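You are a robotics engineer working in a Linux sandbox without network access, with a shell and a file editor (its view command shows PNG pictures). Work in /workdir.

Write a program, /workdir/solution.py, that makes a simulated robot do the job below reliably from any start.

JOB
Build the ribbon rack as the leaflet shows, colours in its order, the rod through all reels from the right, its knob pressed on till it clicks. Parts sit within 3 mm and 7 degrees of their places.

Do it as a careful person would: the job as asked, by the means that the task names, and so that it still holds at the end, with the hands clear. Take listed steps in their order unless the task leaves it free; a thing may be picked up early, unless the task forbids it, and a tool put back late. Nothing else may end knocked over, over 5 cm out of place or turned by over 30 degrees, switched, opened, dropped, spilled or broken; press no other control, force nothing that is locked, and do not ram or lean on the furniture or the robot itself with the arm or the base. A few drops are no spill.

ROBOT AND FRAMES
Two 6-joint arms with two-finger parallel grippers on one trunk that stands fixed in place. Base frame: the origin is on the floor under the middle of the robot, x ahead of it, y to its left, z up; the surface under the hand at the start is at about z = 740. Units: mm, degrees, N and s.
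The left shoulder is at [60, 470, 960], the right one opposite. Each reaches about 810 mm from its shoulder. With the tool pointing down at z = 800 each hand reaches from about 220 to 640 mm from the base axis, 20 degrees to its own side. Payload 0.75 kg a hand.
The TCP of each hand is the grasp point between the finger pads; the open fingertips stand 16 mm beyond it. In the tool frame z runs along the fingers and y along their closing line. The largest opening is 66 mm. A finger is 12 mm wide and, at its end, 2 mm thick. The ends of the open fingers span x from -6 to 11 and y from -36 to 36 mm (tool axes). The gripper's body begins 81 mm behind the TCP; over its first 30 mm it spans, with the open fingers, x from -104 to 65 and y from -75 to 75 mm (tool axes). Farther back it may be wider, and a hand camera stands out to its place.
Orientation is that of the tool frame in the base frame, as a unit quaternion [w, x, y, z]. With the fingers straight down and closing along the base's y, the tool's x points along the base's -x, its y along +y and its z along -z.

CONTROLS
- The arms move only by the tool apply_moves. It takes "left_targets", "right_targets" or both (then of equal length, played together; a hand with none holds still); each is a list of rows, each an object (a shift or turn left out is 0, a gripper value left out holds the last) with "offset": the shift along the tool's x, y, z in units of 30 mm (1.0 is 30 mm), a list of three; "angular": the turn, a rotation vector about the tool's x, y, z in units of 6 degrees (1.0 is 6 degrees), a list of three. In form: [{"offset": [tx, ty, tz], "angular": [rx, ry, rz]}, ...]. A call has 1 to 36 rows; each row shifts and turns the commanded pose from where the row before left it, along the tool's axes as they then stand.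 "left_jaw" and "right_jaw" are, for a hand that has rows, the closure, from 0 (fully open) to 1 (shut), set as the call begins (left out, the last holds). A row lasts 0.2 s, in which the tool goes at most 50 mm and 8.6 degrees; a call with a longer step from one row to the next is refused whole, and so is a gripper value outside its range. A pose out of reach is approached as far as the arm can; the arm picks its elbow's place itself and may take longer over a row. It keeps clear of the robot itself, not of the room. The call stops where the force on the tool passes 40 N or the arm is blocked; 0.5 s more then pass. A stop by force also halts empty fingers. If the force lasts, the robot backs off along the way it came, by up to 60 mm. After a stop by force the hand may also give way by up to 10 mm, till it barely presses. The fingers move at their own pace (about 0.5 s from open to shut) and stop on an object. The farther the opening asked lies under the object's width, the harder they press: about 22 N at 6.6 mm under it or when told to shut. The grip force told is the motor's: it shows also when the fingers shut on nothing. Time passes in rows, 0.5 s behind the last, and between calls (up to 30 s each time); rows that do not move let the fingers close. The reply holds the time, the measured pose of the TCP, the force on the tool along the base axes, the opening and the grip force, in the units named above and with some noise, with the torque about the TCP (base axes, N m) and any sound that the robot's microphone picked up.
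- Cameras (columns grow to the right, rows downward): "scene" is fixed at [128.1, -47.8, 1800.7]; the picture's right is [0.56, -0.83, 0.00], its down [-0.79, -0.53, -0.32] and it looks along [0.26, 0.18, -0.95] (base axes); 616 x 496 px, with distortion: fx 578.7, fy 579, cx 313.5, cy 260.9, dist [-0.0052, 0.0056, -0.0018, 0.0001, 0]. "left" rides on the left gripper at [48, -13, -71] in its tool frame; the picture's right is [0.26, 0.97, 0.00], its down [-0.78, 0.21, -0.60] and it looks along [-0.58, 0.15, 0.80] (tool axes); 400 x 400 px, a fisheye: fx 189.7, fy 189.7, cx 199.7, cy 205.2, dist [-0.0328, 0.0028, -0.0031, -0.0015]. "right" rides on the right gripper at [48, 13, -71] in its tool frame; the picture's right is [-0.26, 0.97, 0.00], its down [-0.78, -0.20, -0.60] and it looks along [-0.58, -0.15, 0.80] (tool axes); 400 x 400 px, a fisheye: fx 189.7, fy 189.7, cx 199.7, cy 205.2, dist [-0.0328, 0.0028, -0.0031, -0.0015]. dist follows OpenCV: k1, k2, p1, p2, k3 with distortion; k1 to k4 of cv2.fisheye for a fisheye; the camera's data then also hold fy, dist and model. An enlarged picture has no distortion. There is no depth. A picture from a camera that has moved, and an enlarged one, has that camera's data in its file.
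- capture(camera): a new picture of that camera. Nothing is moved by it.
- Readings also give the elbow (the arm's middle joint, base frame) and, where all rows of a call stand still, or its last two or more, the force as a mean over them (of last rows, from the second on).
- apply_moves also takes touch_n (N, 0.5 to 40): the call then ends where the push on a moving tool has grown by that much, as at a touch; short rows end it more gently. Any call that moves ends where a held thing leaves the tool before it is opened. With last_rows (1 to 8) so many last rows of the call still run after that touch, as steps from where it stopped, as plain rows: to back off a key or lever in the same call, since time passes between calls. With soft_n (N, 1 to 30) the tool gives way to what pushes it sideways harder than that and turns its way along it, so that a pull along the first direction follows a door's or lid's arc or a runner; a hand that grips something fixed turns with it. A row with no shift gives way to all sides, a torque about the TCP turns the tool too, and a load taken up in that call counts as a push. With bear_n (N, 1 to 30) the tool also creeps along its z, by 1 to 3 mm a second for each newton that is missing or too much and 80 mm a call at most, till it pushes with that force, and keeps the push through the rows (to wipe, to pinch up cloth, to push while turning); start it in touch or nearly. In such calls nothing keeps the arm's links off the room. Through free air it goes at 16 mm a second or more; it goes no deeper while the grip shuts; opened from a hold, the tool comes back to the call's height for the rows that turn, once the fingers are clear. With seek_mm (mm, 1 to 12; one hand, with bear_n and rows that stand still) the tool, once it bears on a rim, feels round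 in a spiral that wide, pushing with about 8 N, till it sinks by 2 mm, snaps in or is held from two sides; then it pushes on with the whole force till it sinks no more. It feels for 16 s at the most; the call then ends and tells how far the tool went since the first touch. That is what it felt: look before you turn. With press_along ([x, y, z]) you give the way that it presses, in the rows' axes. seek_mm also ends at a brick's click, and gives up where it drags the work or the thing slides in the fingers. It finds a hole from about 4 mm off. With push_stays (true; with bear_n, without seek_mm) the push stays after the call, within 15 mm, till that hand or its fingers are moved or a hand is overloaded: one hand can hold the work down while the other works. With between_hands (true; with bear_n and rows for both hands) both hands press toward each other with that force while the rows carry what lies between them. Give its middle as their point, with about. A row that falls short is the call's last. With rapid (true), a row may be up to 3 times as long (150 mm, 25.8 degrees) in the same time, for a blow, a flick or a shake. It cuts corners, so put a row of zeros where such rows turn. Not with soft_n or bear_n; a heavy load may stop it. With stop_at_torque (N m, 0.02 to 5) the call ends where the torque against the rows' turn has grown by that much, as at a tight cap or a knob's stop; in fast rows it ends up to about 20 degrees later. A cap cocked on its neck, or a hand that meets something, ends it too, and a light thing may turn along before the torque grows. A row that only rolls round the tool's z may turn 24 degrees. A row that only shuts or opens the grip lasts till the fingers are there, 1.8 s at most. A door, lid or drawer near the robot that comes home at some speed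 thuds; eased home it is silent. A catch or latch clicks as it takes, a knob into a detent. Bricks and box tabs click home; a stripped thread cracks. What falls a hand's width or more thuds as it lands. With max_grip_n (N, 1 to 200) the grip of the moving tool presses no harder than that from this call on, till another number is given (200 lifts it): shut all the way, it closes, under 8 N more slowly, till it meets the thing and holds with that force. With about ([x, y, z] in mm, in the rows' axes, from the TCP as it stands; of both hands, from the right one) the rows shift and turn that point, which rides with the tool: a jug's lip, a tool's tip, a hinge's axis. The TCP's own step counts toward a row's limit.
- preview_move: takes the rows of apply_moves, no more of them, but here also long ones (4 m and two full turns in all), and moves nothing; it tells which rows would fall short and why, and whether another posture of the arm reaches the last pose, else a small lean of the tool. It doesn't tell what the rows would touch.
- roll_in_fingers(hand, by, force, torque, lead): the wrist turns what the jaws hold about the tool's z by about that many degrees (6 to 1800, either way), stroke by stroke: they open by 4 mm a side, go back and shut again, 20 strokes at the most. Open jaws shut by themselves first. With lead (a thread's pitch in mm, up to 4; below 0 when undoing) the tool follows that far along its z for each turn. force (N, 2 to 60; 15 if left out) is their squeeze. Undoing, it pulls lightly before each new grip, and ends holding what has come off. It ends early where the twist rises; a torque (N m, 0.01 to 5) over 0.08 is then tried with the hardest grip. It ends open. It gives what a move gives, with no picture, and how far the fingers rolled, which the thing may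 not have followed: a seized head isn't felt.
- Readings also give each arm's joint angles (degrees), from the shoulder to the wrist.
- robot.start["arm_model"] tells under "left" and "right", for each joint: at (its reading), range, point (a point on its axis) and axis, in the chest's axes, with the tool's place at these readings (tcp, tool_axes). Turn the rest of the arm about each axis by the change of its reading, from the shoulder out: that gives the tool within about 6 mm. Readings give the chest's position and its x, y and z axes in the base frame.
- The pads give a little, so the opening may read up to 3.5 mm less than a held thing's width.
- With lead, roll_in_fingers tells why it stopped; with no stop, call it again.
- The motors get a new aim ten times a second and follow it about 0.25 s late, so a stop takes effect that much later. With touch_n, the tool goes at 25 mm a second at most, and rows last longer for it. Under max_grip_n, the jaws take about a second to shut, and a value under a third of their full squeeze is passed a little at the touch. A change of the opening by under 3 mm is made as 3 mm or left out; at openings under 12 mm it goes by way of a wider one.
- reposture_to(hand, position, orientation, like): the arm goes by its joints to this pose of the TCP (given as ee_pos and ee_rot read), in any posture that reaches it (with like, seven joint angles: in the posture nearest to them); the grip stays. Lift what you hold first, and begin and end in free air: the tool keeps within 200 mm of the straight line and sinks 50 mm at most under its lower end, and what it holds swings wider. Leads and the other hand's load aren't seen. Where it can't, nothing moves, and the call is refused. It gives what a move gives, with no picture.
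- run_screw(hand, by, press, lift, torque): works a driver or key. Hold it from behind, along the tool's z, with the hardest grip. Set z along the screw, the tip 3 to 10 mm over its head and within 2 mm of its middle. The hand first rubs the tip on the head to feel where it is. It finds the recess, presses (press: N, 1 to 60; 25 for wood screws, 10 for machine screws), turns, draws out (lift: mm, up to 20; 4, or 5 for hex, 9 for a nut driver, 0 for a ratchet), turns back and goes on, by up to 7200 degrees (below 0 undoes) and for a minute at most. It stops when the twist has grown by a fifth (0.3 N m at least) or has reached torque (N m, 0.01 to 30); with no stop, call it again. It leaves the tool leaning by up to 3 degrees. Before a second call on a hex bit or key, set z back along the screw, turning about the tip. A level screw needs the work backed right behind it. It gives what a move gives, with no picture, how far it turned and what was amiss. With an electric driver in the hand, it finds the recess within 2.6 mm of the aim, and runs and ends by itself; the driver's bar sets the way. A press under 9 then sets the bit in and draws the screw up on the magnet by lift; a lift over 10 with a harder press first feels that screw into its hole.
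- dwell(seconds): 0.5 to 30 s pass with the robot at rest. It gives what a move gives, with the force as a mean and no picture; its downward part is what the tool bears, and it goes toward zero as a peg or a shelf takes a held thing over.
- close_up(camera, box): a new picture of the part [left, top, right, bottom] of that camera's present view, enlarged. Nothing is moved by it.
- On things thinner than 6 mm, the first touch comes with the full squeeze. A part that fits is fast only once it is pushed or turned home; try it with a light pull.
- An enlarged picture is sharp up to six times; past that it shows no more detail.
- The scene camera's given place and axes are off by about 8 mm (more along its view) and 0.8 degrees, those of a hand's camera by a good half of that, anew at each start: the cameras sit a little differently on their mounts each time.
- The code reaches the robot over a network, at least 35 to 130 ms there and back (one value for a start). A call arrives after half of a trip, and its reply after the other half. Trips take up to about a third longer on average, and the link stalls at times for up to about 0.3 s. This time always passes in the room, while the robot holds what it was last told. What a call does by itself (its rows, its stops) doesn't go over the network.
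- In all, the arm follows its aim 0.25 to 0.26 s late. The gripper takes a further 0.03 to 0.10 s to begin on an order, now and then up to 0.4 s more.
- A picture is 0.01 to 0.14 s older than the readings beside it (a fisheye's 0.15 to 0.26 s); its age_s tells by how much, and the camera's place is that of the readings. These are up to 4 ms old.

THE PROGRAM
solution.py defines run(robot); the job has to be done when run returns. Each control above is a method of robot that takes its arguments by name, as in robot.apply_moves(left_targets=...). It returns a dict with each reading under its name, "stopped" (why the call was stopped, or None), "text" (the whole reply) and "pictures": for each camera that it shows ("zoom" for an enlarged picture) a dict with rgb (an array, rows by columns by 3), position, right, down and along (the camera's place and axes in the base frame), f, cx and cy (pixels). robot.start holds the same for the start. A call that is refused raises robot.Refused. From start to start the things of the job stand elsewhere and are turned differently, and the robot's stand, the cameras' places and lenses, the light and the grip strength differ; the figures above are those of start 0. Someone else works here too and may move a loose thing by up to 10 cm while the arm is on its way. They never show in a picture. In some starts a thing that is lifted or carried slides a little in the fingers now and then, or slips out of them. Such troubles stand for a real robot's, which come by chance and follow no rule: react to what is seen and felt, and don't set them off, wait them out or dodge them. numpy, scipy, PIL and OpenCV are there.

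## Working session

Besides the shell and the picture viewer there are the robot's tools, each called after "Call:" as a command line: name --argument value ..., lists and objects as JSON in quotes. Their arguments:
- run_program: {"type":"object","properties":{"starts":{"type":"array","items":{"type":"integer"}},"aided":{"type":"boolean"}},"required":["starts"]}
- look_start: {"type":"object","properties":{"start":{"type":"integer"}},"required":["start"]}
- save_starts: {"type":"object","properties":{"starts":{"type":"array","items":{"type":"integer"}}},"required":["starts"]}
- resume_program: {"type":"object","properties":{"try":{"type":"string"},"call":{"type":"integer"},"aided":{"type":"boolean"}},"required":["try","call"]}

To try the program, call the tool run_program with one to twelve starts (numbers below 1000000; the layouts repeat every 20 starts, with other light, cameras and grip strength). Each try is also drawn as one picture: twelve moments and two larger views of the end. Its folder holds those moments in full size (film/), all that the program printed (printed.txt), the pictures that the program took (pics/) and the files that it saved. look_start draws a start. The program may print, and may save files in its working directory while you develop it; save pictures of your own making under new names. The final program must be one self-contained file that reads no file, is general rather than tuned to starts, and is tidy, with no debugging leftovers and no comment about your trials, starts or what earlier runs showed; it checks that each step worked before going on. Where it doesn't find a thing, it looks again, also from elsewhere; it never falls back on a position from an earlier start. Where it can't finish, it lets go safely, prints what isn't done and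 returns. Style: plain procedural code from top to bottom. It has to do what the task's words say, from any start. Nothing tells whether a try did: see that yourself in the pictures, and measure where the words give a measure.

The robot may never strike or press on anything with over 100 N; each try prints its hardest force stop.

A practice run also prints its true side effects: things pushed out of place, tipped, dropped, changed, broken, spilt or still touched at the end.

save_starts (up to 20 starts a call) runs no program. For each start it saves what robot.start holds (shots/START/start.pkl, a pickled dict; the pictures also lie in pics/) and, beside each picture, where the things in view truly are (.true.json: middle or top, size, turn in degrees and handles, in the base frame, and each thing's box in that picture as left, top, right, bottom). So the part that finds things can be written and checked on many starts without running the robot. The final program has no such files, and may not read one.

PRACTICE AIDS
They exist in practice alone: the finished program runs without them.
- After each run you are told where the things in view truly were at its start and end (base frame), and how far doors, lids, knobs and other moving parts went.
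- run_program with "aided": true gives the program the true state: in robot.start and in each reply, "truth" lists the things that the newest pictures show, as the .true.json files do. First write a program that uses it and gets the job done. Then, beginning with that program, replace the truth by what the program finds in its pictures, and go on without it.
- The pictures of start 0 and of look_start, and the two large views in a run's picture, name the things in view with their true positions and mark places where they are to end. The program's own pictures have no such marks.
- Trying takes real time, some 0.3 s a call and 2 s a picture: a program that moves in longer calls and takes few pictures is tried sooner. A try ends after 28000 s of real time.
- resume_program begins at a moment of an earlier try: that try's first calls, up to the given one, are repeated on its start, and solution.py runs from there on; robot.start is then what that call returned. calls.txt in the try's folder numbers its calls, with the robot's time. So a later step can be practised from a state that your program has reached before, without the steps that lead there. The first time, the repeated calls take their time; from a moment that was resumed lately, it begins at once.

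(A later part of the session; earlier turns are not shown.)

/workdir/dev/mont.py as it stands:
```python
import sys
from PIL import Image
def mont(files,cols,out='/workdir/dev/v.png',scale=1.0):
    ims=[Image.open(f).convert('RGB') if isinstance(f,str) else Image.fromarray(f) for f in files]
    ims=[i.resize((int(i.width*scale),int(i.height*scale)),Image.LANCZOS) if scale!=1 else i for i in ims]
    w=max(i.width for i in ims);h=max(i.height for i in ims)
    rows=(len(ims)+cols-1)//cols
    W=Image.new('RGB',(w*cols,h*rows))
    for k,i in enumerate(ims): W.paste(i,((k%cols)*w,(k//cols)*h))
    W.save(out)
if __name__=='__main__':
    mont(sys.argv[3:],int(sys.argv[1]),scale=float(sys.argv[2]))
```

Call:
run_program --starts '[31,27,38,36,26,37,20,22,23,24,25,29]' --aided true

```text
start 31: the program ran to its end; ended at 590 s after 213 calls; force stops 0; side effects: none; picture: runs/026_start31/film.png
truly, at the start (base frame, mm): ribbon rack base middle [451.0, -273.0, 752.0], turned -86.0 degrees; rack end middle [480.0, 217.0, 784.0], turned -105.0 degrees; rack divider middle [469.0, 178.0, 783.0], turned -105.0 degrees; rack divider middle [459.0, 139.0, 783.0], turned -105.0 degrees; rack divider middle [449.0, 100.0, 783.0], turned -105.0 degrees; rack divider middle [439.0, 62.0, 783.0], turned -105.0 degrees; rack end middle [429.0, 23.0, 784.0], turned -105.0 degrees; red satin reel middle [252.0, 140.0, 778.0], turned 80.0 degrees; yellow satin reel middle [281.0, 300.0, 778.0], turned 79.0 degrees; green satin reel middle [242.0, 87.0, 778.0], turned 80.0 degrees; blue satin reel middle [271.0, 247.0, 778.0], turned 79.0 degrees; purple satin reel middle [262.0, 193.0, 778.0], turned 80.0 degrees; reel rod middle [276.0, -394.0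, 760.0], turned -7.0 degrees; guide bar middle [312.0, -140.0, 746.0], turned -104.0 degrees; rod knob middle [236.0, -95.0, 750.0], turned 141.0 degrees; slotted stand middle [454.0, 120.0, 750.0], turned -105.0 degrees
truly, at the end (base frame, mm): ribbon rack base middle [266.0, -97.0, 752.0], turned -115.0 degrees; rack end middle [480.0, 217.0, 784.0], turned -105.0 degrees; rack divider middle [469.0, 178.0, 783.0], turned -105.0 degrees; rack divider middle [459.0, 139.0, 783.0], turned -105.0 degrees; rack divider middle [449.0, 100.0, 783.0], turned -105.0 degrees; rack divider middle [439.0, 62.0, 783.0], turned -105.0 degrees; rack end middle [347.0, -175.0, 753.0], turned -31.0 degrees; red satin reel middle [252.0, 140.0, 778.0], turned 80.0 degrees; yellow satin reel middle [281.0, 300.0, 778.0], turned 79.0 degrees; green satin reel middle [242.0, 87.0, 778.0], turned 80.0 degrees; blue satin reel middle [271.0, 247.0, 778.0], turned 79.0 degrees; purple satin reel middle [262.0, 193.0, 778.0], turned 80.0 degrees; reel rod middle [276.0, -394.0, 760.0], turned -7.0 degrees; guide bar middle [608.0, -346.0, 746.0], turned -150.0 degrees; rod knob middle [394.0, 334.0, 750.0], turned 84.0 degrees; rod rest middle [245.0, -404.0, 751.0], turned -96.0 degrees
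[38] Trouble while laying the base: the knob is not where it was
[116] Trouble while setting in the end 1: the base is not where it was
[127] Trouble while setting in the end 1: the base is not where it was
[138] Trouble while setting in the end 1: the base is not where it was
[149] Trouble while setting in the end 1: the base is not where it was
[160] Trouble while setting in the end 1: the base is not where it was
[171] Trouble while setting in the end 1: the base is not where it was
[182] Trouble while setting in the end 1: the base is not where it was
[193] Trouble while setting in the end 1: the base is not where it was
[210] Trouble while letting go: the end 1 is not where it was
[212] Not done: setting in the end 1, setting in the end 0, setting in the divider 0, setting in the divider 1, setting in the divider 2
worst bar [ 81.1 447.2 -72. ] x: 116.5 -43.5 -170.7 -201.7 -232.7 -263.7 -146.9 -335.1 -156.6 -344.9 -323.1 263.6 -349.5 81.1
calls 213 cpu 233 rss 422

start 27: the program ran to its end; ended at 1220 s after 351 calls; force stops 0; side effects: none; picture: runs/026_start27/film.png
truly, at the start (base frame, mm): ribbon rack base middle [457.0, -72.0, 752.0], turned 11.0 degrees; rack end middle [512.0, 250.0, 784.0], turned -103.0 degrees; rack divider middle [503.0, 211.0, 783.0], turned -103.0 degrees; rack divider middle [494.0, 172.0, 783.0], turned -103.0 degrees; rack divider middle [486.0, 133.0, 783.0], turned -103.0 degrees; rack divider middle [477.0, 94.0, 783.0], turned -103.0 degrees; rack end middle [468.0, 55.0, 784.0], turned -103.0 degrees; red satin reel middle [302.0, 169.0, 778.0], turned 67.0 degrees; yellow satin reel middle [365.0, 318.0, 778.0], turned 67.0 degrees; green satin reel middle [280.0, 120.0, 778.0], turned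 67.0 degrees; blue satin reel middle [344.0, 269.0, 778.0], turned 67.0 degrees; purple satin reel middle [323.0, 219.0, 778.0], turned 67.0 degrees; reel rod middle [325.0, -283.0, 760.0], turned -4.0 degrees; guide bar middle [420.0, -332.0, 746.0], turned 79.0 degrees; rod knob middle [267.0, -8.0, 750.0], turned 108.0 degrees; reel cradle middle [323.0, 219.0, 747.0], turned -113.0 degrees
truly, at the end (base frame, mm): ribbon rack base middle [311.0, -46.0, 752.0], turned -99.0 degrees; rack end middle [324.0, 33.0, 786.0], turned -99.0 degrees; rack divider middle [503.0, 211.0, 783.0], turned -103.0 degrees; rack divider middle [494.0, 172.0, 783.0], turned -103.0 degrees; rack divider middle [486.0, 133.0, 783.0], turned -103.0 degrees; rack divider middle [394.0, -18.0, 753.0], turned -9.0 degrees; rack end middle [298.0, -125.0, 786.0], turned -99.0 degrees; red satin reel middle [302.0, 169.0, 778.0], turned 67.0 degrees; yellow satin reel middle [365.0, 318.0, 778.0], turned 67.0 degrees; green satin reel middle [280.0, 120.0, 778.0], turned 67.0 degrees; blue satin reel middle [344.0, 269.0, 778.0], turned 67.0 degrees; purple satin reel middle [323.0, 219.0, 778.0], turned 67.0 degrees; reel rod middle [457.0, -89.0, 748.0], turned -5.0 degrees; guide bar middle [420.0, -332.0, 746.0], turned 79.0 degrees; rod knob middle [257.0, 329.0, 750.0], turned 102.0 degrees; rod rest middle [298.0, -295.0, 751.0], turned -93.0 degrees
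[121] Trouble while setting in the divider 0: stopped in row 14 (left hand): the held thing left the tool; the commanded pose is now the
[122] Trouble while setting in the divider 0: the divider 0 has slipped out of the fingers
[159] Trouble while setting in the divider 0: the divider 0 is not where it was
[264] Trouble while setting in the divider 0: no camera shows the divider 0
[342] Trouble while setting in the divider 0: no hand can lay the divider 0 where it is handy
[344] Trouble while setting in the divider 0: no hand can lay the divider 0 where it is handy
[346] Trouble while setting in the divider 0: no hand can lay the divider 0 where it is handy
[348] Trouble while setting in the divider 0: no hand can lay the divider 0 where it is handy
[350] Not done: setting in the divider 0, setting in the divider 1, setting in the divider 2, setting in the divider 3, setting in the r
worst reel 3 [-347.3  -26.7  -10.8] x: -0.1 0.1 5.9 -25.1 -56.1 -87.1 -148.9 -337.0 -159.1 -347.3 -325.6 18.3 -266.7 265.4
calls 351 cpu 597 rss 421

start 38: the program ran to its end; ended at 1081 s after 562 calls; force stops 0; side effects: none; picture: runs/026_start38/film.png
truly, at the start (base frame, mm): ribbon rack base middle [569.0, -10.0, 752.0], turned -62.0 degrees; rack end middle [564.0, 425.0, 784.0], turned -77.0 degrees; rack divider middle [573.0, 386.0, 783.0], turned -77.0 degrees; rack divider middle [582.0, 347.0, 783.0], turned -77.0 degrees; rack divider middle [591.0, 308.0, 783.0], turned -77.0 degrees; rack divider middle [600.0, 269.0, 783.0], turned -77.0 degrees; rack end middle [609.0, 230.0, 784.0], turned -77.0 degrees; red satin reel middle [371.0, 144.0, 778.0], turned 93.0 degrees; yellow satin reel middle [363.0, 305.0, 778.0], turned 93.0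 degrees; green satin reel middle [373.0, 90.0, 778.0], turned 93.0 degrees; blue satin reel middle [366.0, 251.0, 778.0], turned 92.0 degrees; purple satin reel middle [368.0, 198.0, 778.0], turned 93.0 degrees; reel rod middle [385.0, -221.0, 760.0], turned -15.0 degrees; guide bar middle [324.0, -219.0, 762.0], turned -104.0 degrees; rod knob middle [399.0, 22.0, 750.0], turned 2.0 degrees; rod rest middle [353.0, -227.0, 751.0], turned -104.0 degrees
truly, at the end (base frame, mm): ribbon rack base middle [499.0, 41.0, 752.0], turned -99.0 degrees; rack end middle [512.0, 120.0, 786.0], turned -99.0 degrees; rack divider middle [502.0, -6.0, 785.0], turned -99.0 degrees; rack divider middle [507.0, 24.0, 785.0], turned -99.0 degrees; rack divider middle [512.0, 54.0, 785.0], turned -99.0 degrees; rack divider middle [517.0, 85.0, 785.0], turned -99.0 degrees; rack end middle [487.0, -38.0, 786.0], turned -99.0 degrees; red satin reel middle [519.0, 99.0, 789.0], turned -9.0 degrees; yellow satin reel middle [514.0, 70.0, 789.0], turned -9.0 degrees; green satin reel middle [509.0, 40.0, 789.0], turned -9.0 degrees; blue satin reel middle [505.0, 9.0, 789.0], turned -9.0 degrees; purple satin reel middle [500.0, -21.0, 789.0], turned -9.0 degrees; reel rod middle [509.0, 38.0, 792.0], turned -4.0 degrees; guide bar middle [467.0, 45.0, 818.0], turned -99.0 degrees; rod knob middle [525.0, 134.0, 792.0], turned 171.0 degrees; rod rest middle [353.0, -227.0, 751.0], turned -104.0 degrees
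[25] Trouble while finding the parts: the ribbons' colours cannot be made out
[72] Trouble while laying the base: the base is not where it was
[158] Trouble while setting in the end 1: the end 1 does not go into its slot
[288] Trouble while setting in the divider 3: the divider 3 does not go into its slot
[561] The rack is built.
worst reel 0 [1.6 0.7 0.2] x: -0.1 -0.1 0.2 0.6 0.0 -0.5 1.6 0.0 -0.6 -0.3 -0.9 0.1 -0.7 1.1
calls 562 cpu 302 rss 471

start 36: the program ran to its end; ended at 891 s after 271 calls; force stops 0; side effects: none; picture: runs/026_start36/film.png
truly, at the start (base frame, mm): ribbon rack base middle [495.0, -58.0, 752.0], turned -111.0 degrees; rack end middle [545.0, 309.0, 784.0], turned -98.0 degrees; rack divider middle [540.0, 270.0, 783.0], turned -98.0 degrees; rack divider middle [534.0, 230.0, 783.0], turned -98.0 degrees; rack divider middle [529.0, 190.0, 783.0], turned -98.0 degrees; rack divider middle [524.0, 151.0, 783.0], turned -98.0 degrees; rack end middle [519.0, 111.0, 784.0], turned -98.0 degrees; red satin reel middle [412.0, 243.0, 778.0], turned 89.0 degrees; yellow satin reel middle [415.0, 404.0, 778.0], turned 89.0 degrees; green satin reel middle [412.0, 189.0, 778.0], turned 89.0 degrees; blue satin reel middle [414.0, 350.0, 778.0], turned 89.0 degrees; purple satin reel middle [413.0, 297.0, 778.0], turned 89.0 degrees; reel rod middle [337.0, -229.0, 760.0], turned -18.0 degrees; guide bar middle [415.0, -393.0, 746.0], turned 91.0 degrees; rod knob middle [346.0, 142.0, 750.0], turned 68.0 degrees; rod rest middle [304.0, -233.0, 751.0], turned -107.0 degrees
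truly, at the end (base frame, mm): ribbon rack base middle [382.0, 0.0, 752.0], turned -96.0 degrees; rack end middle [390.0, 79.0, 786.0], turned -96.0 degrees; rack divider middle [540.0, 269.0, 783.0], turned -98.0 degrees; rack divider middle [615.0, -9.0, 770.0], turned -86.0 degrees; rack divider middle [394.0, 14.0, 785.0], turned -96.0 degrees; rack divider middle [397.0, 45.0, 785.0], turned -96.0 degrees; rack end middle [374.0, -80.0, 786.0], turned -96.0 degrees; red satin reel middle [412.0, 243.0, 778.0], turned 89.0 degrees; yellow satin reel middle [415.0, 404.0, 778.0], turned 89.0 degrees; green satin reel middle [412.0, 189.0, 778.0], turned 89.0 degrees; blue satin reel middle [414.0, 350.0, 778.0], turned 89.0 degrees; purple satin reel middle [413.0, 297.0, 778.0], turned 89.0 degrees; reel rod middle [337.0, -229.0, 760.0], turned -18.0 degrees; guide bar middle [415.0, -393.0, 746.0], turned 91.0 degrees; rod knob middle [346.0, 142.0, 750.0], turned 68.0 degrees; reel cradle middle [413.0, 297.0, 747.0], turned -91.0 degrees
[148] Trouble while setting in the divider 2: stopped in row 18 (left hand): the held thing left the tool; the commanded pose is now the
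[149] Trouble while setting in the divider 2: the divider 2 has slipped out of the fingers
[240] Trouble while setting in the divider 2: no camera shows the divider 2
[260] Trouble while setting in the divider 2: no hand can lay the divider 2 where it is handy
[262] Trouble while setting in the divider 2: no hand can lay the divider 2 where it is handy
[264] Trouble while setting in the divider 2: no hand can lay the divider 2 where it is handy
[266] Trouble while setting in the divider 2: no hand can lay the divider 2 where it is handy
[268] Trouble while setting in the divider 2: no hand can lay the divider 2 where it is handy
[270] Not done: setting in the divider 2, setting in the divider 3, setting in the reel 0, setting in the reel 1, setting in the reel 2,
worst bar [387.4 105.9 -72. ] x: 0.6 0.4 0.2 0.3 -30.7 -61.7 -182.8 -374.2 -191.1 -382.4 -360.6 231.1 -42.2 387.4
calls 271 cpu 514 rss 398

start 26: the program ran to its end; ended at 761 s after 439 calls; force stops 0; side effects: none; picture: runs/026_start26/film.png
truly, at the start (base frame, mm): ribbon rack base middle [453.0, -69.0, 752.0], turned 70.0 degrees; rack end middle [486.0, 320.0, 784.0], turned -84.0 degrees; rack divider middle [491.0, 280.0, 783.0], turned -84.0 degrees; rack divider middle [495.0, 240.0, 783.0], turned -84.0 degrees; rack divider middle [500.0, 201.0, 783.0], turned -84.0 degrees; rack divider middle [504.0, 161.0, 783.0], turned -84.0 degrees; rack end middle [508.0, 121.0, 784.0], turned -84.0 degrees; red satin reel middle [229.0, 98.0, 778.0], turned 90.0 degrees; yellow satin reel middle [229.0, 260.0, 778.0], turned 90.0 degrees; green satin reel middle [229.0, 44.0, 778.0], turned 90.0 degrees; blue satin reel middle [229.0, 206.0, 778.0], turned 90.0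 degrees; purple satin reel middle [229.0, 152.0, 778.0], turned 90.0 degrees; reel rod middle [325.0, -342.0, 760.0], turned -8.0 degrees; guide bar middle [285.0, -191.0, 746.0], turned -103.0 degrees; rod knob middle [299.0, -3.0, 750.0], turned -119.0 degrees; reel cradle middle [229.0, 152.0, 747.0], turned -90.0 degrees
truly, at the end (base frame, mm): ribbon rack base middle [376.0, 59.0, 752.0], turned -76.0 degrees; rack end middle [357.0, 136.0, 786.0], turned -76.0 degrees; rack divider middle [397.0, 17.0, 785.0], turned -76.0 degrees; rack divider middle [390.0, 46.0, 785.0], turned -76.0 degrees; rack divider middle [382.0, 76.0, 785.0], turned -76.0 degrees; rack divider middle [375.0, 106.0, 785.0], turned -76.0 degrees; rack end middle [396.0, -18.0, 786.0], turned -75.0 degrees; red satin reel middle [371.0, 120.0, 789.0], turned 14.0 degrees; yellow satin reel middle [378.0, 92.0, 789.0], turned 14.0 degrees; green satin reel middle [385.0, 62.0, 789.0], turned 14.0 degrees; blue satin reel middle [393.0, 32.0, 789.0], turned 14.0 degrees; purple satin reel middle [400.0, 2.0, 789.0], turned 15.0 degrees; reel rod middle [386.0, 60.0, 792.0], turned 14.0 degrees; guide bar middle [346.0, 49.0, 818.0], turned -76.0 degrees; rod knob middle [362.0, 154.0, 792.0], turned 14.0 degrees; rod rest middle [294.0, -351.0, 751.0], turned -97.0 degrees
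[52] Trouble while laying the base: stopped in row 3 (right hand): the held thing left the tool; the commanded pose is now the measured
[54] Trouble while laying the base: the base has slipped out of the fingers
[401] Trouble while laying the bar: the bar is not where it was
[438] The rack is built.
worst bar [2.4 0.5 0. ] x: 0.7 -0.4 0.7 0.5 0.5 -0.7 1.6 -0.5 -0.7 -0.7 -0.9 0.1 -0.3 2.4
calls 439 cpu 178 rss 445

start 37: the program ran to its end; ended at 725 s after 424 calls; force stops 0; side effects: none; picture: runs/026_start37/film.png
truly, at the start (base frame, mm): ribbon rack base middle [515.0, 30.0, 752.0], turned -95.0 degrees; rack end middle [510.0, 385.0, 784.0], turned -96.0 degrees; rack divider middle [506.0, 345.0, 783.0], turned -96.0 degrees; rack divider middle [502.0, 305.0, 783.0], turned -96.0 degrees; rack divider middle [498.0, 265.0, 783.0], turned -96.0 degrees; rack divider middle [494.0, 225.0, 783.0], turned -96.0 degrees; rack end middle [490.0, 185.0, 784.0], turned -96.0 degrees; red satin reel middle [307.0, 293.0, 778.0], turned 82.0 degrees; yellow satin reel middle [330.0, 453.0, 778.0], turned 82.0 degrees; green satin reel middle [300.0, 240.0, 778.0], turned 82.0 degrees; blue satin reel middle [322.0, 400.0, 778.0], turned 82.0 degrees; purple satin reel middle [315.0, 346.0, 778.0], turned 82.0 degrees; reel rod middle [493.0, -198.0, 760.0], turned 7.0 degrees; guide bar middle [406.0, -177.0, 762.0], turned 98.0 degrees; rod knob middle [307.0, 40.0, 750.0], turned -19.0 degrees; reel cradle middle [315.0, 346.0, 747.0], turned -98.0 degrees
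truly, at the end (base frame, mm): ribbon rack base middle [441.0, 41.0, 752.0], turned -95.0 degrees; rack end middle [448.0, 121.0, 786.0], turned -95.0 degrees; rack divider middle [447.0, -6.0, 785.0], turned -95.0 degrees; rack divider middle [450.0, 25.0, 785.0], turned -95.0 degrees; rack divider middle [452.0, 56.0, 785.0], turned -95.0 degrees; rack divider middle [455.0, 86.0, 785.0], turned -95.0 degrees; rack end middle [434.0, -39.0, 786.0], turned -94.0 degrees; red satin reel middle [456.0, 100.0, 789.0], turned -1.0 degrees; yellow satin reel middle [453.0, 71.0, 789.0], turned -5.0 degrees; green satin reel middle [451.0, 40.0, 789.0], turned 175.0 degrees; blue satin reel middle [448.0, 10.0, 789.0], turned 175.0 degrees; purple satin reel middle [446.0, -21.0, 789.0], turned 175.0 degrees; reel rod middle [451.0, 39.0, 792.0], turned -69.0 degrees; guide bar middle [409.0, 42.0, 818.0], turned 85.0 degrees; rod knob middle [458.0, 136.0, 792.0], turned 175.0 degrees; reel cradle middle [315.0, 346.0, 747.0], turned -98.0 degrees
[423] The rack is built.
worst reel 0 [ 1.9 -0.2  0.2] x: -0.3 0.3 0.5 -0.4 -0.3 -0.2 1.9 0.1 0.1 -0.7 -0.7 -0.2 -0.9 1.8
calls 424 cpu 167 rss 400

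start 20: the program ran to its end; ended at 1378 s after 699 calls; force stops 0; side effects: none; picture: runs/026_start20/film.png
truly, at the start (base frame, mm): ribbon rack base middle [445.0, 25.0, 752.0], turned 164.0 degrees; rack end middle [430.0, 492.0, 784.0], turned -81.0 degrees; rack divider middle [437.0, 453.0, 783.0], turned -81.0 degrees; rack divider middle [443.0, 413.0, 783.0], turned -81.0 degrees; rack divider middle [449.0, 374.0, 783.0], turned -81.0 degrees; rack divider middle [455.0, 334.0, 783.0], turned -81.0 degrees; rack end middle [461.0, 294.0, 784.0], turned -81.0 degrees; red satin reel middle [293.0, 263.0, 778.0], turned 82.0 degrees; yellow satin reel middle [314.0, 424.0, 778.0], turned 82.0 degrees; green satin reel middle [285.0, 210.0, 778.0], turned 82.0 degrees; blue satin reel middle [307.0, 370.0, 778.0], turned 82.0 degrees; purple satin reel middle [300.0, 317.0, 778.0], turned 82.0 degrees; reel rod middle [370.0, -266.0, 760.0], turned 29.0 degrees; guide bar middle [454.0, -126.0, 746.0], turned 173.0 degrees; rod knob middle [291.0, 123.0, 750.0], turned 3.0 degrees; slotted stand middle [446.0, 393.0, 750.0], turned -81.0 degrees
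truly, at the end (base frame, mm): ribbon rack base middle [441.0, 100.0, 752.0], turned -99.0 degrees; rack end middle [454.0, 178.0, 786.0], turned -99.0 degrees; rack divider middle [444.0, 52.0, 785.0], turned -99.0 degrees; rack divider middle [448.0, 83.0, 785.0], turned -99.0 degrees; rack divider middle [454.0, 113.0, 785.0], turned -99.0 degrees; rack divider middle [459.0, 144.0, 785.0], turned -99.0 degrees; rack end middle [429.0, 22.0, 786.0], turned -99.0 degrees; red satin reel middle [461.0, 158.0, 789.0], turned -10.0 degrees; yellow satin reel middle [456.0, 129.0, 789.0], turned -10.0 degrees; green satin reel middle [451.0, 98.0, 789.0], turned -10.0 degrees; blue satin reel middle [446.0, 68.0, 789.0], turned -8.0 degrees; purple satin reel middle [441.0, 39.0, 789.0], turned -10.0 degrees; reel rod middle [450.0, 96.0, 792.0], turned 170.0 degrees; guide bar middle [454.0, -126.0, 746.0], turned 173.0 degrees; rod knob middle [466.0, 192.0, 792.0], turned 171.0 degrees; reel cradle middle [299.0, 317.0, 747.0], turned -98.0 degrees
[98] INJECT divider 0
[102] Trouble while setting in the divider 0: injected drop
[103] Trouble while setting in the divider 0: the divider 0 has slipped out of the fingers
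[198] INJECT divider 2
[202] Trouble while setting in the divider 2: injected drop
[203] Trouble while setting in the divider 2: the divider 2 has slipped out of the fingers
[286] INJECT reel 0
[290] Trouble while setting in the reel 0: injected drop
[291] Trouble while setting in the reel 0: the reel 0 has slipped out of the fingers
[366] INJECT reel 3
[370] Trouble while setting in the reel 3: injected drop
[371] Trouble while setting in the reel 3: the reel 3 has slipped out of the fingers
[498] Trouble while threading the rod: the rod does not get through
[502] INJECT rod
[506] Trouble while threading the rod: injected drop
[508] Trouble while threading the rod: the rod has slipped out of the fingers
[581] Trouble while threading the rod: the camera does not show the rod in the fingers
[588] Trouble while threading the rod: the rod is not where it was
[680] Trouble while laying the bar: no hand can lay the bar where it is handy
[683] Trouble while laying the bar: no hand can lay the bar where it is handy
[685] Trouble while laying the bar: no hand can lay the bar where it is handy
[687] Trouble while laying the bar: no hand can lay the bar where it is handy
[689] Trouble while laying the bar: no hand can lay the bar where it is handy
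[691] Trouble while laying the bar: no hand can lay the bar where it is handy
[693] Trouble while laying the bar: no hand can lay the bar where it is handy
[695] Trouble while laying the bar: no hand can lay the bar where it is handy
[698] Not done: laying the bar, taking the hands away.
worst bar [221.2  80.2 -72. ] x: 0.9 -1.1 0.2 0.6 0.2 0.4 1.6 0.0 0.4 -0.2 -1.8 1.2 0.5 221.2
calls 699 cpu 389 rss 419

start 22: the program ran to its end; ended at 2477 s after 612 calls; force stops 0; side effects: none; picture: runs/026_start22/film.png
truly, at the start (base frame, mm): ribbon rack base middle [387.0, -14.0, 752.0], turned 71.0 degrees; rack end middle [444.0, 373.0, 784.0], turned -91.0 degrees; rack divider middle [443.0, 333.0, 783.0], turned -91.0 degrees; rack divider middle [442.0, 293.0, 783.0], turned -91.0 degrees; rack divider middle [441.0, 253.0, 783.0], turned -91.0 degrees; rack divider middle [440.0, 213.0, 783.0], turned -91.0 degrees; rack end middle [439.0, 173.0, 784.0], turned -91.0 degrees; red satin reel middle [259.0, 262.0, 778.0], turned 89.0 degrees; yellow satin reel middle [263.0, 424.0, 778.0], turned 88.0 degrees; green satin reel middle [258.0, 208.0, 778.0], turned 89.0 degrees; blue satin reel middle [262.0, 370.0, 778.0], turned 88.0 degrees; purple satin reel middle [260.0, 316.0, 778.0], turned 89.0 degrees; reel rod middle [280.0, -262.0, 760.0], turned 25.0 degrees; guide bar middle [437.0, -217.0, 746.0], turned 155.0 degrees; rod knob middle [355.0, 243.0, 750.0], turned -52.0 degrees; rod rest middle [259.0, -287.0, 751.0], turned -64.0 degrees
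truly, at the end (base frame, mm): ribbon rack base middle [370.0, -17.0, 752.0], turned -101.0 degrees; rack end middle [386.0, 61.0, 786.0], turned -101.0 degrees; rack divider middle [444.0, 333.0, 783.0], turned -91.0 degrees; rack divider middle [378.0, -35.0, 785.0], turned -101.0 degrees; rack divider middle [383.0, -4.0, 785.0], turned -101.0 degrees; rack divider middle [389.0, 26.0, 785.0], turned -101.0 degrees; rack end middle [356.0, -96.0, 786.0], turned -101.0 degrees; red satin reel middle [259.0, 262.0, 778.0], turned 89.0 degrees; yellow satin reel middle [263.0, 424.0, 778.0], turned 88.0 degrees; green satin reel middle [258.0, 208.0, 778.0], turned 89.0 degrees; blue satin reel middle [262.0, 370.0, 778.0], turned 88.0 degrees; purple satin reel middle [260.0, 316.0, 778.0], turned 89.0 degrees; reel rod middle [280.0, -262.0, 760.0], turned 25.0 degrees; guide bar middle [437.0, -217.0, 746.0], turned 155.0 degrees; rod knob middle [355.0, 243.0, 750.0], turned -52.0 degrees; reel cradle middle [260.0, 316.0, 747.0], turned -91.0 degrees
[89] INJECT end 0
[93] Trouble while setting in the end 0: injected drop
[94] Trouble while setting in the end 0: the end 0 has slipped out of the fingers
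[197] INJECT divider 3
[201] Trouble while setting in the divider 3: injected drop
[202] Trouble while setting in the divider 3: the divider 3 has slipped out of the fingers
[246] Trouble while setting in the divider 3: the divider 3 is not where it was
[305] Trouble while setting in the divider 3: the divider 3 is not where it was
[362] Trouble while setting in the divider 3: the divider 3 is not where it was
[421] Trouble while setting in the divider 3: the divider 3 is not where it was
[515] Trouble while setting in the divider 3: no camera shows the divider 3
[608] Trouble while setting in the divider 3: no camera shows the divider 3
[611] Not done: setting in the divider 3, setting in the reel 0, setting in the reel 1, setting in the reel 2, setting in the reel 3, se
worst reel 3 [-390.3 -189.9  -10.8] x: 0.4 0.2 0.7 0.3 0.6 -30.4 -190.7 -381.5 -199.5 -390.3 -367.9 256.4 -157.1 183.5
calls 612 cpu 1786 rss 426

start 23: the program ran to its end; ended at 364 s after 134 calls; force stops 0; side effects: none; picture: runs/026_start23/film.png
truly, at the start (base frame, mm): ribbon rack base middle [501.0, 16.0, 752.0], turned -12.0 degrees; rack end middle [477.0, 382.0, 784.0], turned -73.0 degrees; rack divider middle [489.0, 344.0, 783.0], turned -73.0 degrees; rack divider middle [500.0, 306.0, 783.0], turned -73.0 degrees; rack divider middle [512.0, 267.0, 783.0], turned -73.0 degrees; rack divider middle [523.0, 229.0, 783.0], turned -73.0 degrees; rack end middle [535.0, 191.0, 784.0], turned -73.0 degrees; red satin reel middle [316.0, 304.0, 778.0], turned 89.0 degrees; yellow satin reel middle [318.0, 466.0, 778.0], turned 89.0 degrees; green satin reel middle [315.0, 250.0, 778.0], turned 89.0 degrees; blue satin reel middle [317.0, 412.0, 778.0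], turned 89.0 degrees; purple satin reel middle [316.0, 358.0, 778.0], turned 89.0 degrees; reel rod middle [328.0, -239.0, 760.0], turned -7.0 degrees; guide bar middle [443.0, -246.0, 746.0], turned -74.0 degrees; rod knob middle [259.0, 106.0, 750.0], turned 84.0 degrees; rod rest middle [297.0, -249.0, 751.0], turned -96.0 degrees
truly, at the end (base frame, mm): ribbon rack base middle [501.0, 15.0, 752.0], turned -12.0 degrees; rack end middle [477.0, 382.0, 784.0], turned -73.0 degrees; rack divider middle [489.0, 344.0, 783.0], turned -73.0 degrees; rack divider middle [500.0, 306.0, 783.0], turned -73.0 degrees; rack divider middle [512.0, 267.0, 783.0], turned -73.0 degrees; rack divider middle [523.0, 229.0, 783.0], turned -73.0 degrees; rack end middle [535.0, 191.0, 784.0], turned -73.0 degrees; red satin reel middle [316.0, 304.0, 778.0], turned 89.0 degrees; yellow satin reel middle [318.0, 466.0, 778.0], turned 89.0 degrees; green satin reel middle [315.0, 250.0, 778.0], turned 89.0 degrees; blue satin reel middle [317.0, 412.0, 778.0], turned 89.0 degrees; purple satin reel middle [316.0, 358.0, 778.0], turned 89.0 degrees; reel rod middle [328.0, -239.0, 760.0], turned -7.0 degrees; guide bar middle [443.0, -246.0, 746.0], turned -74.0 degrees; rod knob middle [259.0, 106.0, 750.0], turned 84.0 degrees; reel cradle middle [316.0, 358.0, 747.0], turned -91.0 degrees
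[47] Trouble while laying the base: the left camera does not show the fingers
[50] Trouble while laying the base: the left camera does not show the fingers
[53] Trouble while laying the base: the left camera does not show the fingers
[56] Trouble while laying the base: the left camera does not show the fingers
[73] Trouble while laying the base: the base is not where it was
[96] Trouble while laying the base: the base is not where it was
[113] Trouble while laying the base: the base is not where it was
[129] Trouble while laying the base: the base is not where it was
[133] Not done: laying the base, setting in the end 1, setting in the end 0, setting in the divider 0, setting in the divider 1, setting
worst reel 1 [-241.8  393.1  -10.8] x: 76.7 -83.3 23.5 -7.5 -38.5 -69.5 -179.0 -241.8 -230.8 -293.5 -314.3 -117.7 -160.4 -2.5
calls 134 cpu 180 rss 436

start 24: the program ran to its end; ended at 1063 s after 289 calls; force stops 0; side effects: none; picture: runs/026_start24/film.png
truly, at the start (base frame, mm): ribbon rack base middle [498.0, -14.0, 752.0], turned -107.0 degrees; rack end middle [591.0, 424.0, 784.0], turned -109.0 degrees; rack divider middle [578.0, 386.0, 783.0], turned -109.0 degrees; rack divider middle [565.0, 348.0, 783.0], turned -109.0 degrees; rack divider middle [552.0, 310.0, 783.0], turned -109.0 degrees; rack divider middle [539.0, 272.0, 783.0], turned -109.0 degrees; rack end middle [526.0, 235.0, 784.0], turned -109.0 degrees; red satin reel middle [338.0, 257.0, 778.0], turned 72.0 degrees; yellow satin reel middle [389.0, 411.0, 778.0], turned 71.0 degrees; green satin reel middle [321.0, 206.0, 778.0], turned 72.0 degrees; blue satin reel middle [372.0, 359.0, 778.0], turned 71.0 degrees; purple satin reel middle [355.0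, 308.0, 778.0], turned 72.0 degrees; reel rod middle [387.0, -273.0, 760.0], turned 3.0 degrees; guide bar middle [486.0, -315.0, 746.0], turned 104.0 degrees; rod knob middle [370.0, 9.0, 750.0], turned -137.0 degrees; reel cradle middle [355.0, 308.0, 747.0], turned -109.0 degrees
truly, at the end (base frame, mm): ribbon rack base middle [461.0, 29.0, 752.0], turned -100.0 degrees; rack end middle [475.0, 108.0, 786.0], turned -100.0 degrees; rack divider middle [578.0, 386.0, 783.0], turned -109.0 degrees; rack divider middle [565.0, 348.0, 783.0], turned -109.0 degrees; rack divider middle [552.0, 310.0, 783.0], turned -109.0 degrees; rack divider middle [681.0, 89.0, 770.0], turned -83.0 degrees; rack end middle [446.0, -49.0, 786.0], turned -100.0 degrees; red satin reel middle [338.0, 257.0, 778.0], turned 72.0 degrees; yellow satin reel middle [389.0, 411.0, 778.0], turned 71.0 degrees; green satin reel middle [321.0, 206.0, 778.0], turned 72.0 degrees; blue satin reel middle [372.0, 359.0, 778.0], turned 71.0 degrees; purple satin reel middle [355.0, 308.0, 778.0], turned 72.0 degrees; reel rod middle [385.0, -268.0, 760.0], turned 5.0 degrees; guide bar middle [486.0, -315.0, 746.0], turned 104.0 degrees; rod knob middle [370.0, 9.0, 750.0], turned -137.0 degrees; reel cradle middle [355.0, 308.0, 747.0], turned -109.0 degrees
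[116] INJECT divider 0
[120] Trouble while setting in the divider 0: injected drop
[121] Trouble while setting in the divider 0: the divider 0 has slipped out of the fingers
[213] Trouble while setting in the divider 0: no camera shows the divider 0
[238] Trouble while setting in the divider 0: stopped in row 3 (right hand): the held thing left the tool; the commanded pose is now the
[240] Trouble while setting in the divider 0: the divider 0 has slipped out of the fingers
CRASH INTER_LINEAR, borderMode=cv2.BORDER_REPLICATE)
           ~~~~~~~~~^^^^^^^^^^^^^^^^^^^^^^^^^^^^^^^^^^^^^^^^^^^^^^^^^^^^^^^^^^^^^^^^^^^^^^^^^^^^^^^^^^^^^^^^^^
cv2.error: OpenCV(4.12.0) /io/opencv/modules/imgproc/src/imgwarp.cpp:1703: error: (-215:Assertion failed) !_map1.empty() in function 'remap'


calls 289 cpu 618 rss 420

start 25: the program ran to its end; ended at 2354 s after 697 calls; force stops 0; side effects: none; picture: runs/026_start25/film.png
truly, at the start (base frame, mm): ribbon rack base middle [449.0, -22.0, 752.0], turned 100.0 degrees; rack end middle [542.0, 344.0, 784.0], turned -81.0 degrees; rack divider middle [549.0, 305.0, 783.0], turned -81.0 degrees; rack divider middle [555.0, 265.0, 783.0], turned -81.0 degrees; rack divider middle [561.0, 226.0, 783.0], turned -81.0 degrees; rack divider middle [568.0, 187.0, 783.0], turned -81.0 degrees; rack end middle [574.0, 147.0, 784.0], turned -81.0 degrees; red satin reel middle [382.0, 274.0, 778.0], turned 75.0 degrees; yellow satin reel middle [423.0, 431.0, 778.0], turned 75.0 degrees; green satin reel middle [368.0, 222.0, 778.0], turned 76.0 degrees; blue satin reel middle [409.0, 378.0, 778.0], turned 75.0 degrees; purple satin reel middle [396.0, 326.0, 778.0], turned 75.0 degrees; reel rod middle [444.0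, -322.0, 760.0], turned -1.0 degrees; guide bar middle [384.0, -335.0, 762.0], turned -90.0 degrees; rod knob middle [303.0, 102.0, 750.0], turned 42.0 degrees; reel cradle middle [396.0, 326.0, 747.0], turned -105.0 degrees
truly, at the end (base frame, mm): ribbon rack base middle [419.0, 0.0, 752.0], turned -105.0 degrees; rack end middle [440.0, 77.0, 786.0], turned -105.0 degrees; rack divider middle [339.0, -2.0, 753.0], turned -15.0 degrees; rack divider middle [424.0, -18.0, 785.0], turned -105.0 degrees; rack divider middle [433.0, 12.0, 785.0], turned -105.0 degrees; rack divider middle [441.0, 42.0, 785.0], turned -105.0 degrees; rack end middle [397.0, -78.0, 786.0], turned -105.0 degrees; red satin reel middle [382.0, 274.0, 778.0], turned 75.0 degrees; yellow satin reel middle [423.0, 431.0, 778.0], turned 75.0 degrees; green satin reel middle [368.0, 222.0, 778.0], turned 76.0 degrees; blue satin reel middle [409.0, 378.0, 778.0], turned 75.0 degrees; purple satin reel middle [396.0, 326.0, 778.0], turned 75.0 degrees; reel rod middle [561.0, -312.0, 748.0], turned -48.0 degrees; guide bar middle [386.0, -334.0, 762.0], turned -90.0 degrees; rod knob middle [303.0, 102.0, 750.0], turned 42.0 degrees; reel cradle middle [396.0, 326.0, 747.0], turned -105.0 degrees
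[171] INJECT divider 3
[175] Trouble while setting in the divider 3: injected drop
[176] Trouble while setting in the divider 3: the divider 3 has slipped out of the fingers
[272] Trouble while setting in the divider 3: no camera shows the divider 3
[367] Trouble while setting in the divider 3: no camera shows the divider 3
[477] Trouble while setting in the divider 3: no camera shows the divider 3
[574] Trouble while setting in the divider 3: no camera shows the divider 3
[608] Trouble while setting in the divider 3: the divider 3 is not where it was
[693] Trouble while setting in the divider 3: no camera shows the divider 3
[696] Not done: setting in the divider 3, setting in the reel 0, setting in the reel 1, setting in the reel 2, setting in the reel 3, se
worst reel 3 [-393.5 -117.5  -10.8] x: 0.2 1.0 0.2 0.3 0.6 -30.4 -193.1 -386.3 -201.2 -393.5 -370.9 263.3 26.7 331.2
calls 697 cpu 1222 rss 431

start 29: the program ran to its end; ended at 2851 s after 737 calls; force stops 0; side effects: none; picture: runs/026_start29/film.png
truly, at the start (base frame, mm): ribbon rack base middle [420.0, -39.0, 752.0], turned 121.0 degrees; rack end middle [585.0, 368.0, 784.0], turned -97.0 degrees; rack divider middle [580.0, 328.0, 783.0], turned -97.0 degrees; rack divider middle [575.0, 289.0, 783.0], turned -97.0 degrees; rack divider middle [570.0, 249.0, 783.0], turned -97.0 degrees; rack divider middle [565.0, 209.0, 783.0], turned -97.0 degrees; rack end middle [560.0, 170.0, 784.0], turned -97.0 degrees; red satin reel middle [330.0, 240.0, 778.0], turned 83.0 degrees; yellow satin reel middle [350.0, 401.0, 778.0], turned 83.0 degrees; green satin reel middle [323.0, 186.0, 778.0], turned 83.0 degrees; blue satin reel middle [343.0, 347.0, 778.0], turned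 83.0 degrees; purple satin reel middle [336.0, 294.0, 778.0], turned 83.0 degrees; reel rod middle [444.0, -340.0, 760.0], turned -28.0 degrees; guide bar middle [384.0, -325.0, 762.0], turned -117.0 degrees; rod knob middle [459.0, 107.0, 750.0], turned 82.0 degrees; rod rest middle [411.0, -338.0, 751.0], turned -117.0 degrees
truly, at the end (base frame, mm): ribbon rack base middle [395.0, -19.0, 752.0], turned -107.0 degrees; rack end middle [419.0, 57.0, 786.0], turned -107.0 degrees; rack divider middle [580.0, 328.0, 783.0], turned -97.0 degrees; rack divider middle [575.0, 289.0, 783.0], turned -97.0 degrees; rack divider middle [585.0, 151.0, 762.0], turned -87.0 degrees; rack divider middle [418.0, 22.0, 785.0], turned -108.0 degrees; rack end middle [371.0, -96.0, 786.0], turned -107.0 degrees; red satin reel middle [330.0, 240.0, 778.0], turned 173.0 degrees; yellow satin reel middle [350.0, 401.0, 778.0], turned 172.0 degrees; green satin reel middle [323.0, 186.0, 778.0], turned 172.0 degrees; blue satin reel middle [343.0, 347.0, 778.0], turned 172.0 degrees; purple satin reel middle [336.0, 294.0, 778.0], turned 171.0 degrees; reel rod middle [444.0, -340.0, 760.0], turned -28.0 degrees; guide bar middle [384.0, -325.0, 762.0], turned -117.0 degrees; rod knob middle [459.0, 107.0, 750.0], turned 82.0 degrees; rod rest middle [411.0, -338.0, 751.0], turned -117.0 degrees
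[78] INJECT end 0
[82] Trouble while setting in the end 0: injected drop
[83] Trouble while setting in the end 0: the end 0 has slipped out of the fingers
[148] INJECT divider 1
[152] Trouble while setting in the divider 1: injected drop
[153] Trouble while setting in the divider 1: the divider 1 has slipped out of the fingers
[248] Trouble while setting in the divider 1: no camera shows the divider 1
[344] Trouble while setting in the divider 1: no camera shows the divider 1
[437] Trouble while setting in the divider 1: no camera shows the divider 1
[547] Trouble while setting in the divider 1: no camera shows the divider 1
[640] Trouble while setting in the divider 1: no camera shows the divider 1
[733] Trouble while setting in the divider 1: no camera shows the divider 1
[736] Not done: setting in the divider 1, setting in the divider 2, setting in the divider 3, setting in the reel 0, setting in the reel
worst reel 3 [-365.8 -166.7  -10.8] x: 0.3 0.7 0.6 -30.4 -61.4 -92.4 -166.7 -357.5 -175.0 -365.8 -344.1 291.3 -44.0 295.8
calls 737 cpu 1593 rss 445
```

```bash
cd /workdir/runs/026_start23; grep -n "PRINT\|FOUND\|SITE\|STEP" log.txt | head -40 | cut -c1-170; sed -n '/^\[4[4-7]\]/p' log.txt | cut -c1-220 | tail -12; sed -n '/^\[\(5[7-9]\|6[0-9]\|7[0-3]\)\]/p' log.txt | cut -c1-200 | grep -v likely | tail -22; ls ov_00[4-7]*
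```

```text
3:[2] STEP finding the parts
18:[7] FOUND leaflet scene [677.5 -16.1 745.3] yaw -80.0 up [-0.02  0.03  1.  ]
60:[15] FOUND base left [496.2 -11.6 740. ] yaw -16.4 up [-0. -0.  1.]
75:[19] FOUND stand scene [522.4 307.6 740. ] yaw -72.5 up [-0.  0.  1.]
94:[22] FOUND cradle scene [331.1 376.1 740. ] yaw 90.1 up [ 0. -0.  1.]
159:[35] FOUND rest right [ 301.5 -257.8  739.9] yaw 84.1 up [-0.  0.  1.]
196:[41] FOUND bar left [ 448.2 -255.5  745.8] yaw -73.8 up [-0.  0.  1.]
226:[45] FOUND knob scene [261.   98.8 750. ] yaw -13.3 up [ 1. -0. -0.]
227:[46] STEP laying the base
228:[46] SITE (array([450.,  30.]), np.float64(-100.0)) now [504.35   8.1 ] -11.944758671077038
230:[47] PRINT Trouble while laying the base: the left camera does not show the fingers
232:[49] SITE (array([450.,  30.]), np.float64(-100.0)) now [504.35   8.1 ] -11.944758671077038
234:[50] PRINT Trouble while laying the base: the left camera does not show the fingers
236:[52] SITE (array([450.,  30.]), np.float64(-100.0)) now [504.35   8.1 ] -11.944758671077038
238:[53] PRINT Trouble while laying the base: the left camera does not show the fingers
240:[55] SITE (array([450.,  30.]), np.float64(-100.0)) now [504.35   8.1 ] -11.944758671077038
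242:[56] PRINT Trouble while laying the base: the left camera does not show the fingers
244:[58] SITE (array([450.,  30.]), np.float64(-100.0)) now [504.35   8.1 ] -11.944758671077038
254:[68] SITE (array([450.,  30.]), np.float64(-100.0)) now [496.41  10.53] -12.133884767466041
262:[73] PRINT Trouble while laying the base: the base is not where it was
305:[85] FOUND base left [496.4   9.7 740. ] yaw -12.5 up [0. 0. 1.]
306:[85] SITE (array([450.,  30.]), np.float64(-100.0)) now [496.36   9.74] -12.465126404426007
314:[96] PRINT Trouble while laying the base: the base is not where it was
357:[108] FOUND base left [495.2  10.2 740. ] yaw -12.4 up [0. 0. 1.]
358:[108] SITE (array([450.,  30.]), np.float64(-100.0)) now [495.2   10.17] -12.376928664523337
366:[113] PRINT Trouble while laying the base: the base is not where it was
404:[124] FOUND base left [495.2   8.9 740. ] yaw -12.5 up [0. 0. 1.]
405:[124] SITE (array([450.,  30.]), np.float64(-100.0)) now [495.24   8.93] -12.465903417174392
413:[129] PRINT Trouble while laying the base: the base is not where it was
416:[133] PRINT Not done: laying the base, setting in the end 1, setting in the end 0, setting in the divider 0, setting in the divider 1, setting in the divider 2, setti
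[44]   match scene knob n 121 m 0.56 odd 0.1 chg [ 0.08  0.15  4.09 -0.   -0.02 -0.05] sd [ 0.77  0.92  0.14 11.82  0.17  0.16] 0.1s
[44]   match scene knob n 112 m 0.61 odd 0.1 chg [-0.11  1.33  3.92  0.    0.01 -0.02] sd [ 0.77  0.91  0.14 11.82  0.17  0.16] 0.1s
[44]   match scene knob n 154 m 0.30 odd 1.2 chg [ 2.48 -3.32  0.03 -0.   -0.03 12.77] sd [0.07 0.96 0.78 0.16 0.17 0.57] 0.1s
[44]   match scene knob n 106 m 0.28 odd 0.1 chg [-0.49  0.97  0.06  0.    0.03  2.89] sd [0.18 0.94 0.78 0.16 0.18 0.66] 0.1s
[44]   match scene knob n 112 m 0.61 odd 0.1 chg [-0.12  1.19  1.19  0.   -0.02  0.  ] sd [ 0.77  0.75  0.54 11.82  0.17  0.16] 0.1s
[45]   match scene knob n 112 m 0.62 odd 0.1 chg [-0.08  0.06 -0.01  0.   -0.03  0.  ] sd [ 0.76  0.74  0.52 11.82  0.17  0.15] 2.3s
[45] FOUND knob scene [261.   98.8 750. ] yaw -13.3 up [ 1. -0. -0.]
[46] STEP laying the base
[46] SITE (array([450.,  30.]), np.float64(-100.0)) now [504.35   8.1 ] -11.944758671077038
[47]   match left left n 133 m 0.35 odd 55.2 chg [-3.3  12.69  7.64 -0.42  0.09 -0.26] sd [0.14 0.17 0.33 0.21 0.21 0.34] 0.7s
[47] PRINT Trouble while laying the base: the left camera does not show the fingers
[47] REGROUP
[58] SITE (array([450.,  30.]), np.float64(-100.0)) now [504.35   8.1 ] -11.944758671077038
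[59]   match left left n 132 m 0.35 odd 56.6 chg [-3.59 12.69  6.22 -0.49 -0.   -0.21] sd [0.14 0.17 0.33 0.21 0.21 0.34] 1.0s
[60]   travel left at [480.7  28.  878.1] miss [-0.86 -0.96 -0.33] [-0.25 -0.12 -0.15] room 50 w 65.9 3.5s
[61]   match left base n 849 m 0.74 odd 61.0 chg [ 8.37 10.71 -0.08  0.86 -0.81  0.04] sd [0.13 0.1  0.24 0.21 0.16 0.08] 0.9s
[62]   travel left at [468.3  56.  865.8] miss [5.14 1.96 1.66] [ 0.31 -0.46  0.37] room 11 w 65.9 4.7s
[63]   match left base n 904 m 0.70 odd 55.3 chg [-5.91 10.45 -4.89  1.51  0.6   0.14] sd [0.09 0.12 0.25 0.24 0.19 0.09] 0.6s
[65]   travel left at [446.   32.3 865.7] miss [ 2.35 -4.24  1.82] [-0.46 -0.54 -0.17] room 63 w 65.9 9.0s
[66]   match left base n 897 m 0.72 odd 5.4 chg [-2.61  0.88 -1.33  0.2   0.14  0.03] sd [0.09 0.11 0.25 0.22 0.17 0.08] 0.5s
[67]   travel left at [467.4  67.1 862. ] miss [-0.17  1.27 -1.52] [0.29 0.13 0.01] room 17 w 65.9 4.9s
[68]   match left base n 859 m 0.63 odd 25.8 chg [ 2.8   0.98  1.66 -0.17  0.85 -0.56] sd [0.16 0.21 0.21 0.16 0.13 0.11] 1.2s
[68] SITE (array([450.,  30.]), np.float64(-100.0)) now [496.41  10.53] -12.133884767466041
[68] GRASP left base ease 23.0 z [ 0.33 -0.07 -0.94] y [ 0.21  0.98 -0.  ]
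[69]   travel left at [497.6  24.5 820.5] miss [-1.37 -3.53  0.18] [ 0.28 -0.33 -0.  ] room 30 w 58.0 4.4s
[70]   match left base n 741 m 0.72 odd 17.3 chg [ 3.76  3.04  0.59  0.25 -0.2   0.02] sd [0.12 0.12 0.21 0.22 0.17 0.1 ] 0.7s
[71]   move left at [497.4  22.3 776.4] miss [-1.46 -1.73 -0.77] [ 0.29  0.15 -0.16] F [0.1, 0.1, 1.0] w 58.0
[72]   match left base n 637 m 0.66 odd 2.8 chg [ 0.86  0.44  0.45  0.06  0.09 -0.09] sd [0.09 0.1  0.13 0.16 0.12 0.09] 1.5s
[72]   settle left True 0 from [ 0.27 -1.78  0.31] [-0.18  0.31  0.31] to [ 0.27 -1.78  0.31] [-0.18  0.31  0.31]
[73]   jaw left 0 0.0 18.1
[73] PRINT Trouble while laying the base: the base is not where it was
[73] REGROUP
ov_0040_l.jpg
ov_0041_l.jpg
ov_0043_s.jpg
ov_0044_s.jpg
ov_0045_s.jpg
ov_0047_l.jpg
ov_0050_l.jpg
ov_0053_l.jpg
ov_0056_l.jpg
ov_0059_l.jpg
ov_0061_l.jpg
ov_0063_l.jpg
ov_0066_l.jpg
ov_0068_l.jpg
ov_0070_l.jpg
ov_0072_l.jpg
ov_0078_s.jpg
ov_0079_s.jpg
```

```bash
cd /workdir/runs/026_start23; ls ov_000* ov_001* ov_002* | tr '\n' ' '; sed -n '19,60p' log.txt | cut -c1-150 | grep -v "match scene base.*m 0.[0-3]"; python3 /workdir/dev/mont.py 3 0.6 pics/000_scene.png ov_0008_s.jpg ov_0009_s.jpg ov_0047_l.jpg ov_0015_l.jpg ov_0072_l.jpg
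```

```text
ov_0006_s.jpg ov_0007_s.jpg ov_0009_s.jpg ov_0010_s.jpg ov_0011_s.jpg ov_0014_l.jpg ov_0015_l.jpg ov_0017_s.jpg ov_0018_s.jpg ov_0019_s.jpg ov_0020_s.jpg ov_0021_s.jpg ov_0022_s.jpg ov_0023_s.jpg ov_0024_s.jpg ov_0025_s.jpg ov_0026_s.jpg ov_0028_l.jpg ov_0029_l.jpg [7] FIND base
[8]   likely 65 [(0.37, [525.0, 75.0, 740.0], 140), (0.36, [520.0, 80.0, 740.0], 140), (0.36, [585.0, 45.0, 740.0], -24)] 5.6s
[12]   travel left at [288.9 -29.6 932.3] miss [ 0.39  0.18 -0.08] [-0.03 -0.12 -0.24] room 32 w 65.9 5.7s
[13]   likely 65 [(0.56, [485.0, 25.0, 740.0], -7), (0.54, [485.0, 10.0, 740.0], -24), (0.53, [485.0, 25.0, 740.0], -12)] 12.1s
[14]   match left base n 572 m 0.76 odd 0.7 chg [10.04  4.14 -8.42  0.24  1.35 -2.96] sd [0.43 0.24 0.53 0.37 0.28 0.15] 1.7s
[14]   match left base n 507 m 0.60 odd 0.9 chg [-11.05 -24.36  -8.23  -0.52  -1.35  -2.9 ] sd [0.73 0.41 0.88 0.54 0.44 0.25] 0.8s
[14]   match left base n 575 m 0.76 odd 8.0 chg [ 2.47 20.62 -8.53 -0.03  1.33 13.82] sd [0.43 0.24 0.53 0.36 0.28 0.15] 0.7s
[14]   match left base n 620 m 0.47 odd 8.0 chg [ -2.62 -20.56  -8.66  -0.15  -1.23  13.84] sd [0.49 0.27 0.6  0.49 0.32 0.19] 0.8s
[14]   match left base n 699 m 0.19 odd 17.5 chg [ -5.02 -32.99 -35.95   6.13  -8.11 -10.29] sd [0.29 1.15 1.41 0.47 0.75 0.43] 0.7s
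[14]   match left base n 555 m 0.29 odd 12.9 chg [-18.81  14.06  -7.17  -1.83   4.71 -18.84] sd [0.32 0.71 0.94 0.51 0.71 0.31] 0.8s
[14]   match left base n 525 m 0.29 odd 5.8 chg [ 14.4  -18.28 -13.59   3.49  -4.06  -9.65] sd [0.32 0.79 0.9  0.54 0.68 0.3 ] 0.7s
[14]   match left base n 552 m 0.31 odd 4.1 chg [-16.33   2.53 -10.93  -1.31   0.93  -9.34] sd [0.33 0.65 0.78 0.54 0.72 0.3 ] 0.9s
[14]   match left base n 575 m 0.76 odd 8.0 chg [ 2.47 20.62 -8.53 -0.03  1.33 13.82] sd [0.43 0.24 0.53 0.36 0.28 0.15] 0.7s
[15]   match left base n 485 m 0.77 odd 5.4 chg [ 1.38 -1.82  1.22  0.08 -0.11 -0.02] sd [0.28 0.17 0.35 0.25 0.2  0.11] 1.9s
[15] FOUND base left [496.2 -11.6 740. ] yaw -16.4 up [-0. -0.  1.]Traceback (most recent call last):
  File "/workdir/dev/mont.py", line 12, in <module>
    mont(sys.argv[3:],int(sys.argv[1]),scale=float(sys.argv[2]))
    ~~~~^^^^^^^^^^^^^^^^^^^^^^^^^^^^^^^^^^^^^^^^^^^^^^^^^^^^^^^^
  File "/workdir/dev/mont.py", line 4, in mont
    ims=[Image.open(f).convert('RGB') if isinstance(f,str) else Image.fromarray(f) for f in files]
         ~~~~~~~~~~^^^
    fp = builtins.open(filename, "rb")
FileNotFoundError: [Errno 2] No such file or directory: 'ov_0008_s.jpg'
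```

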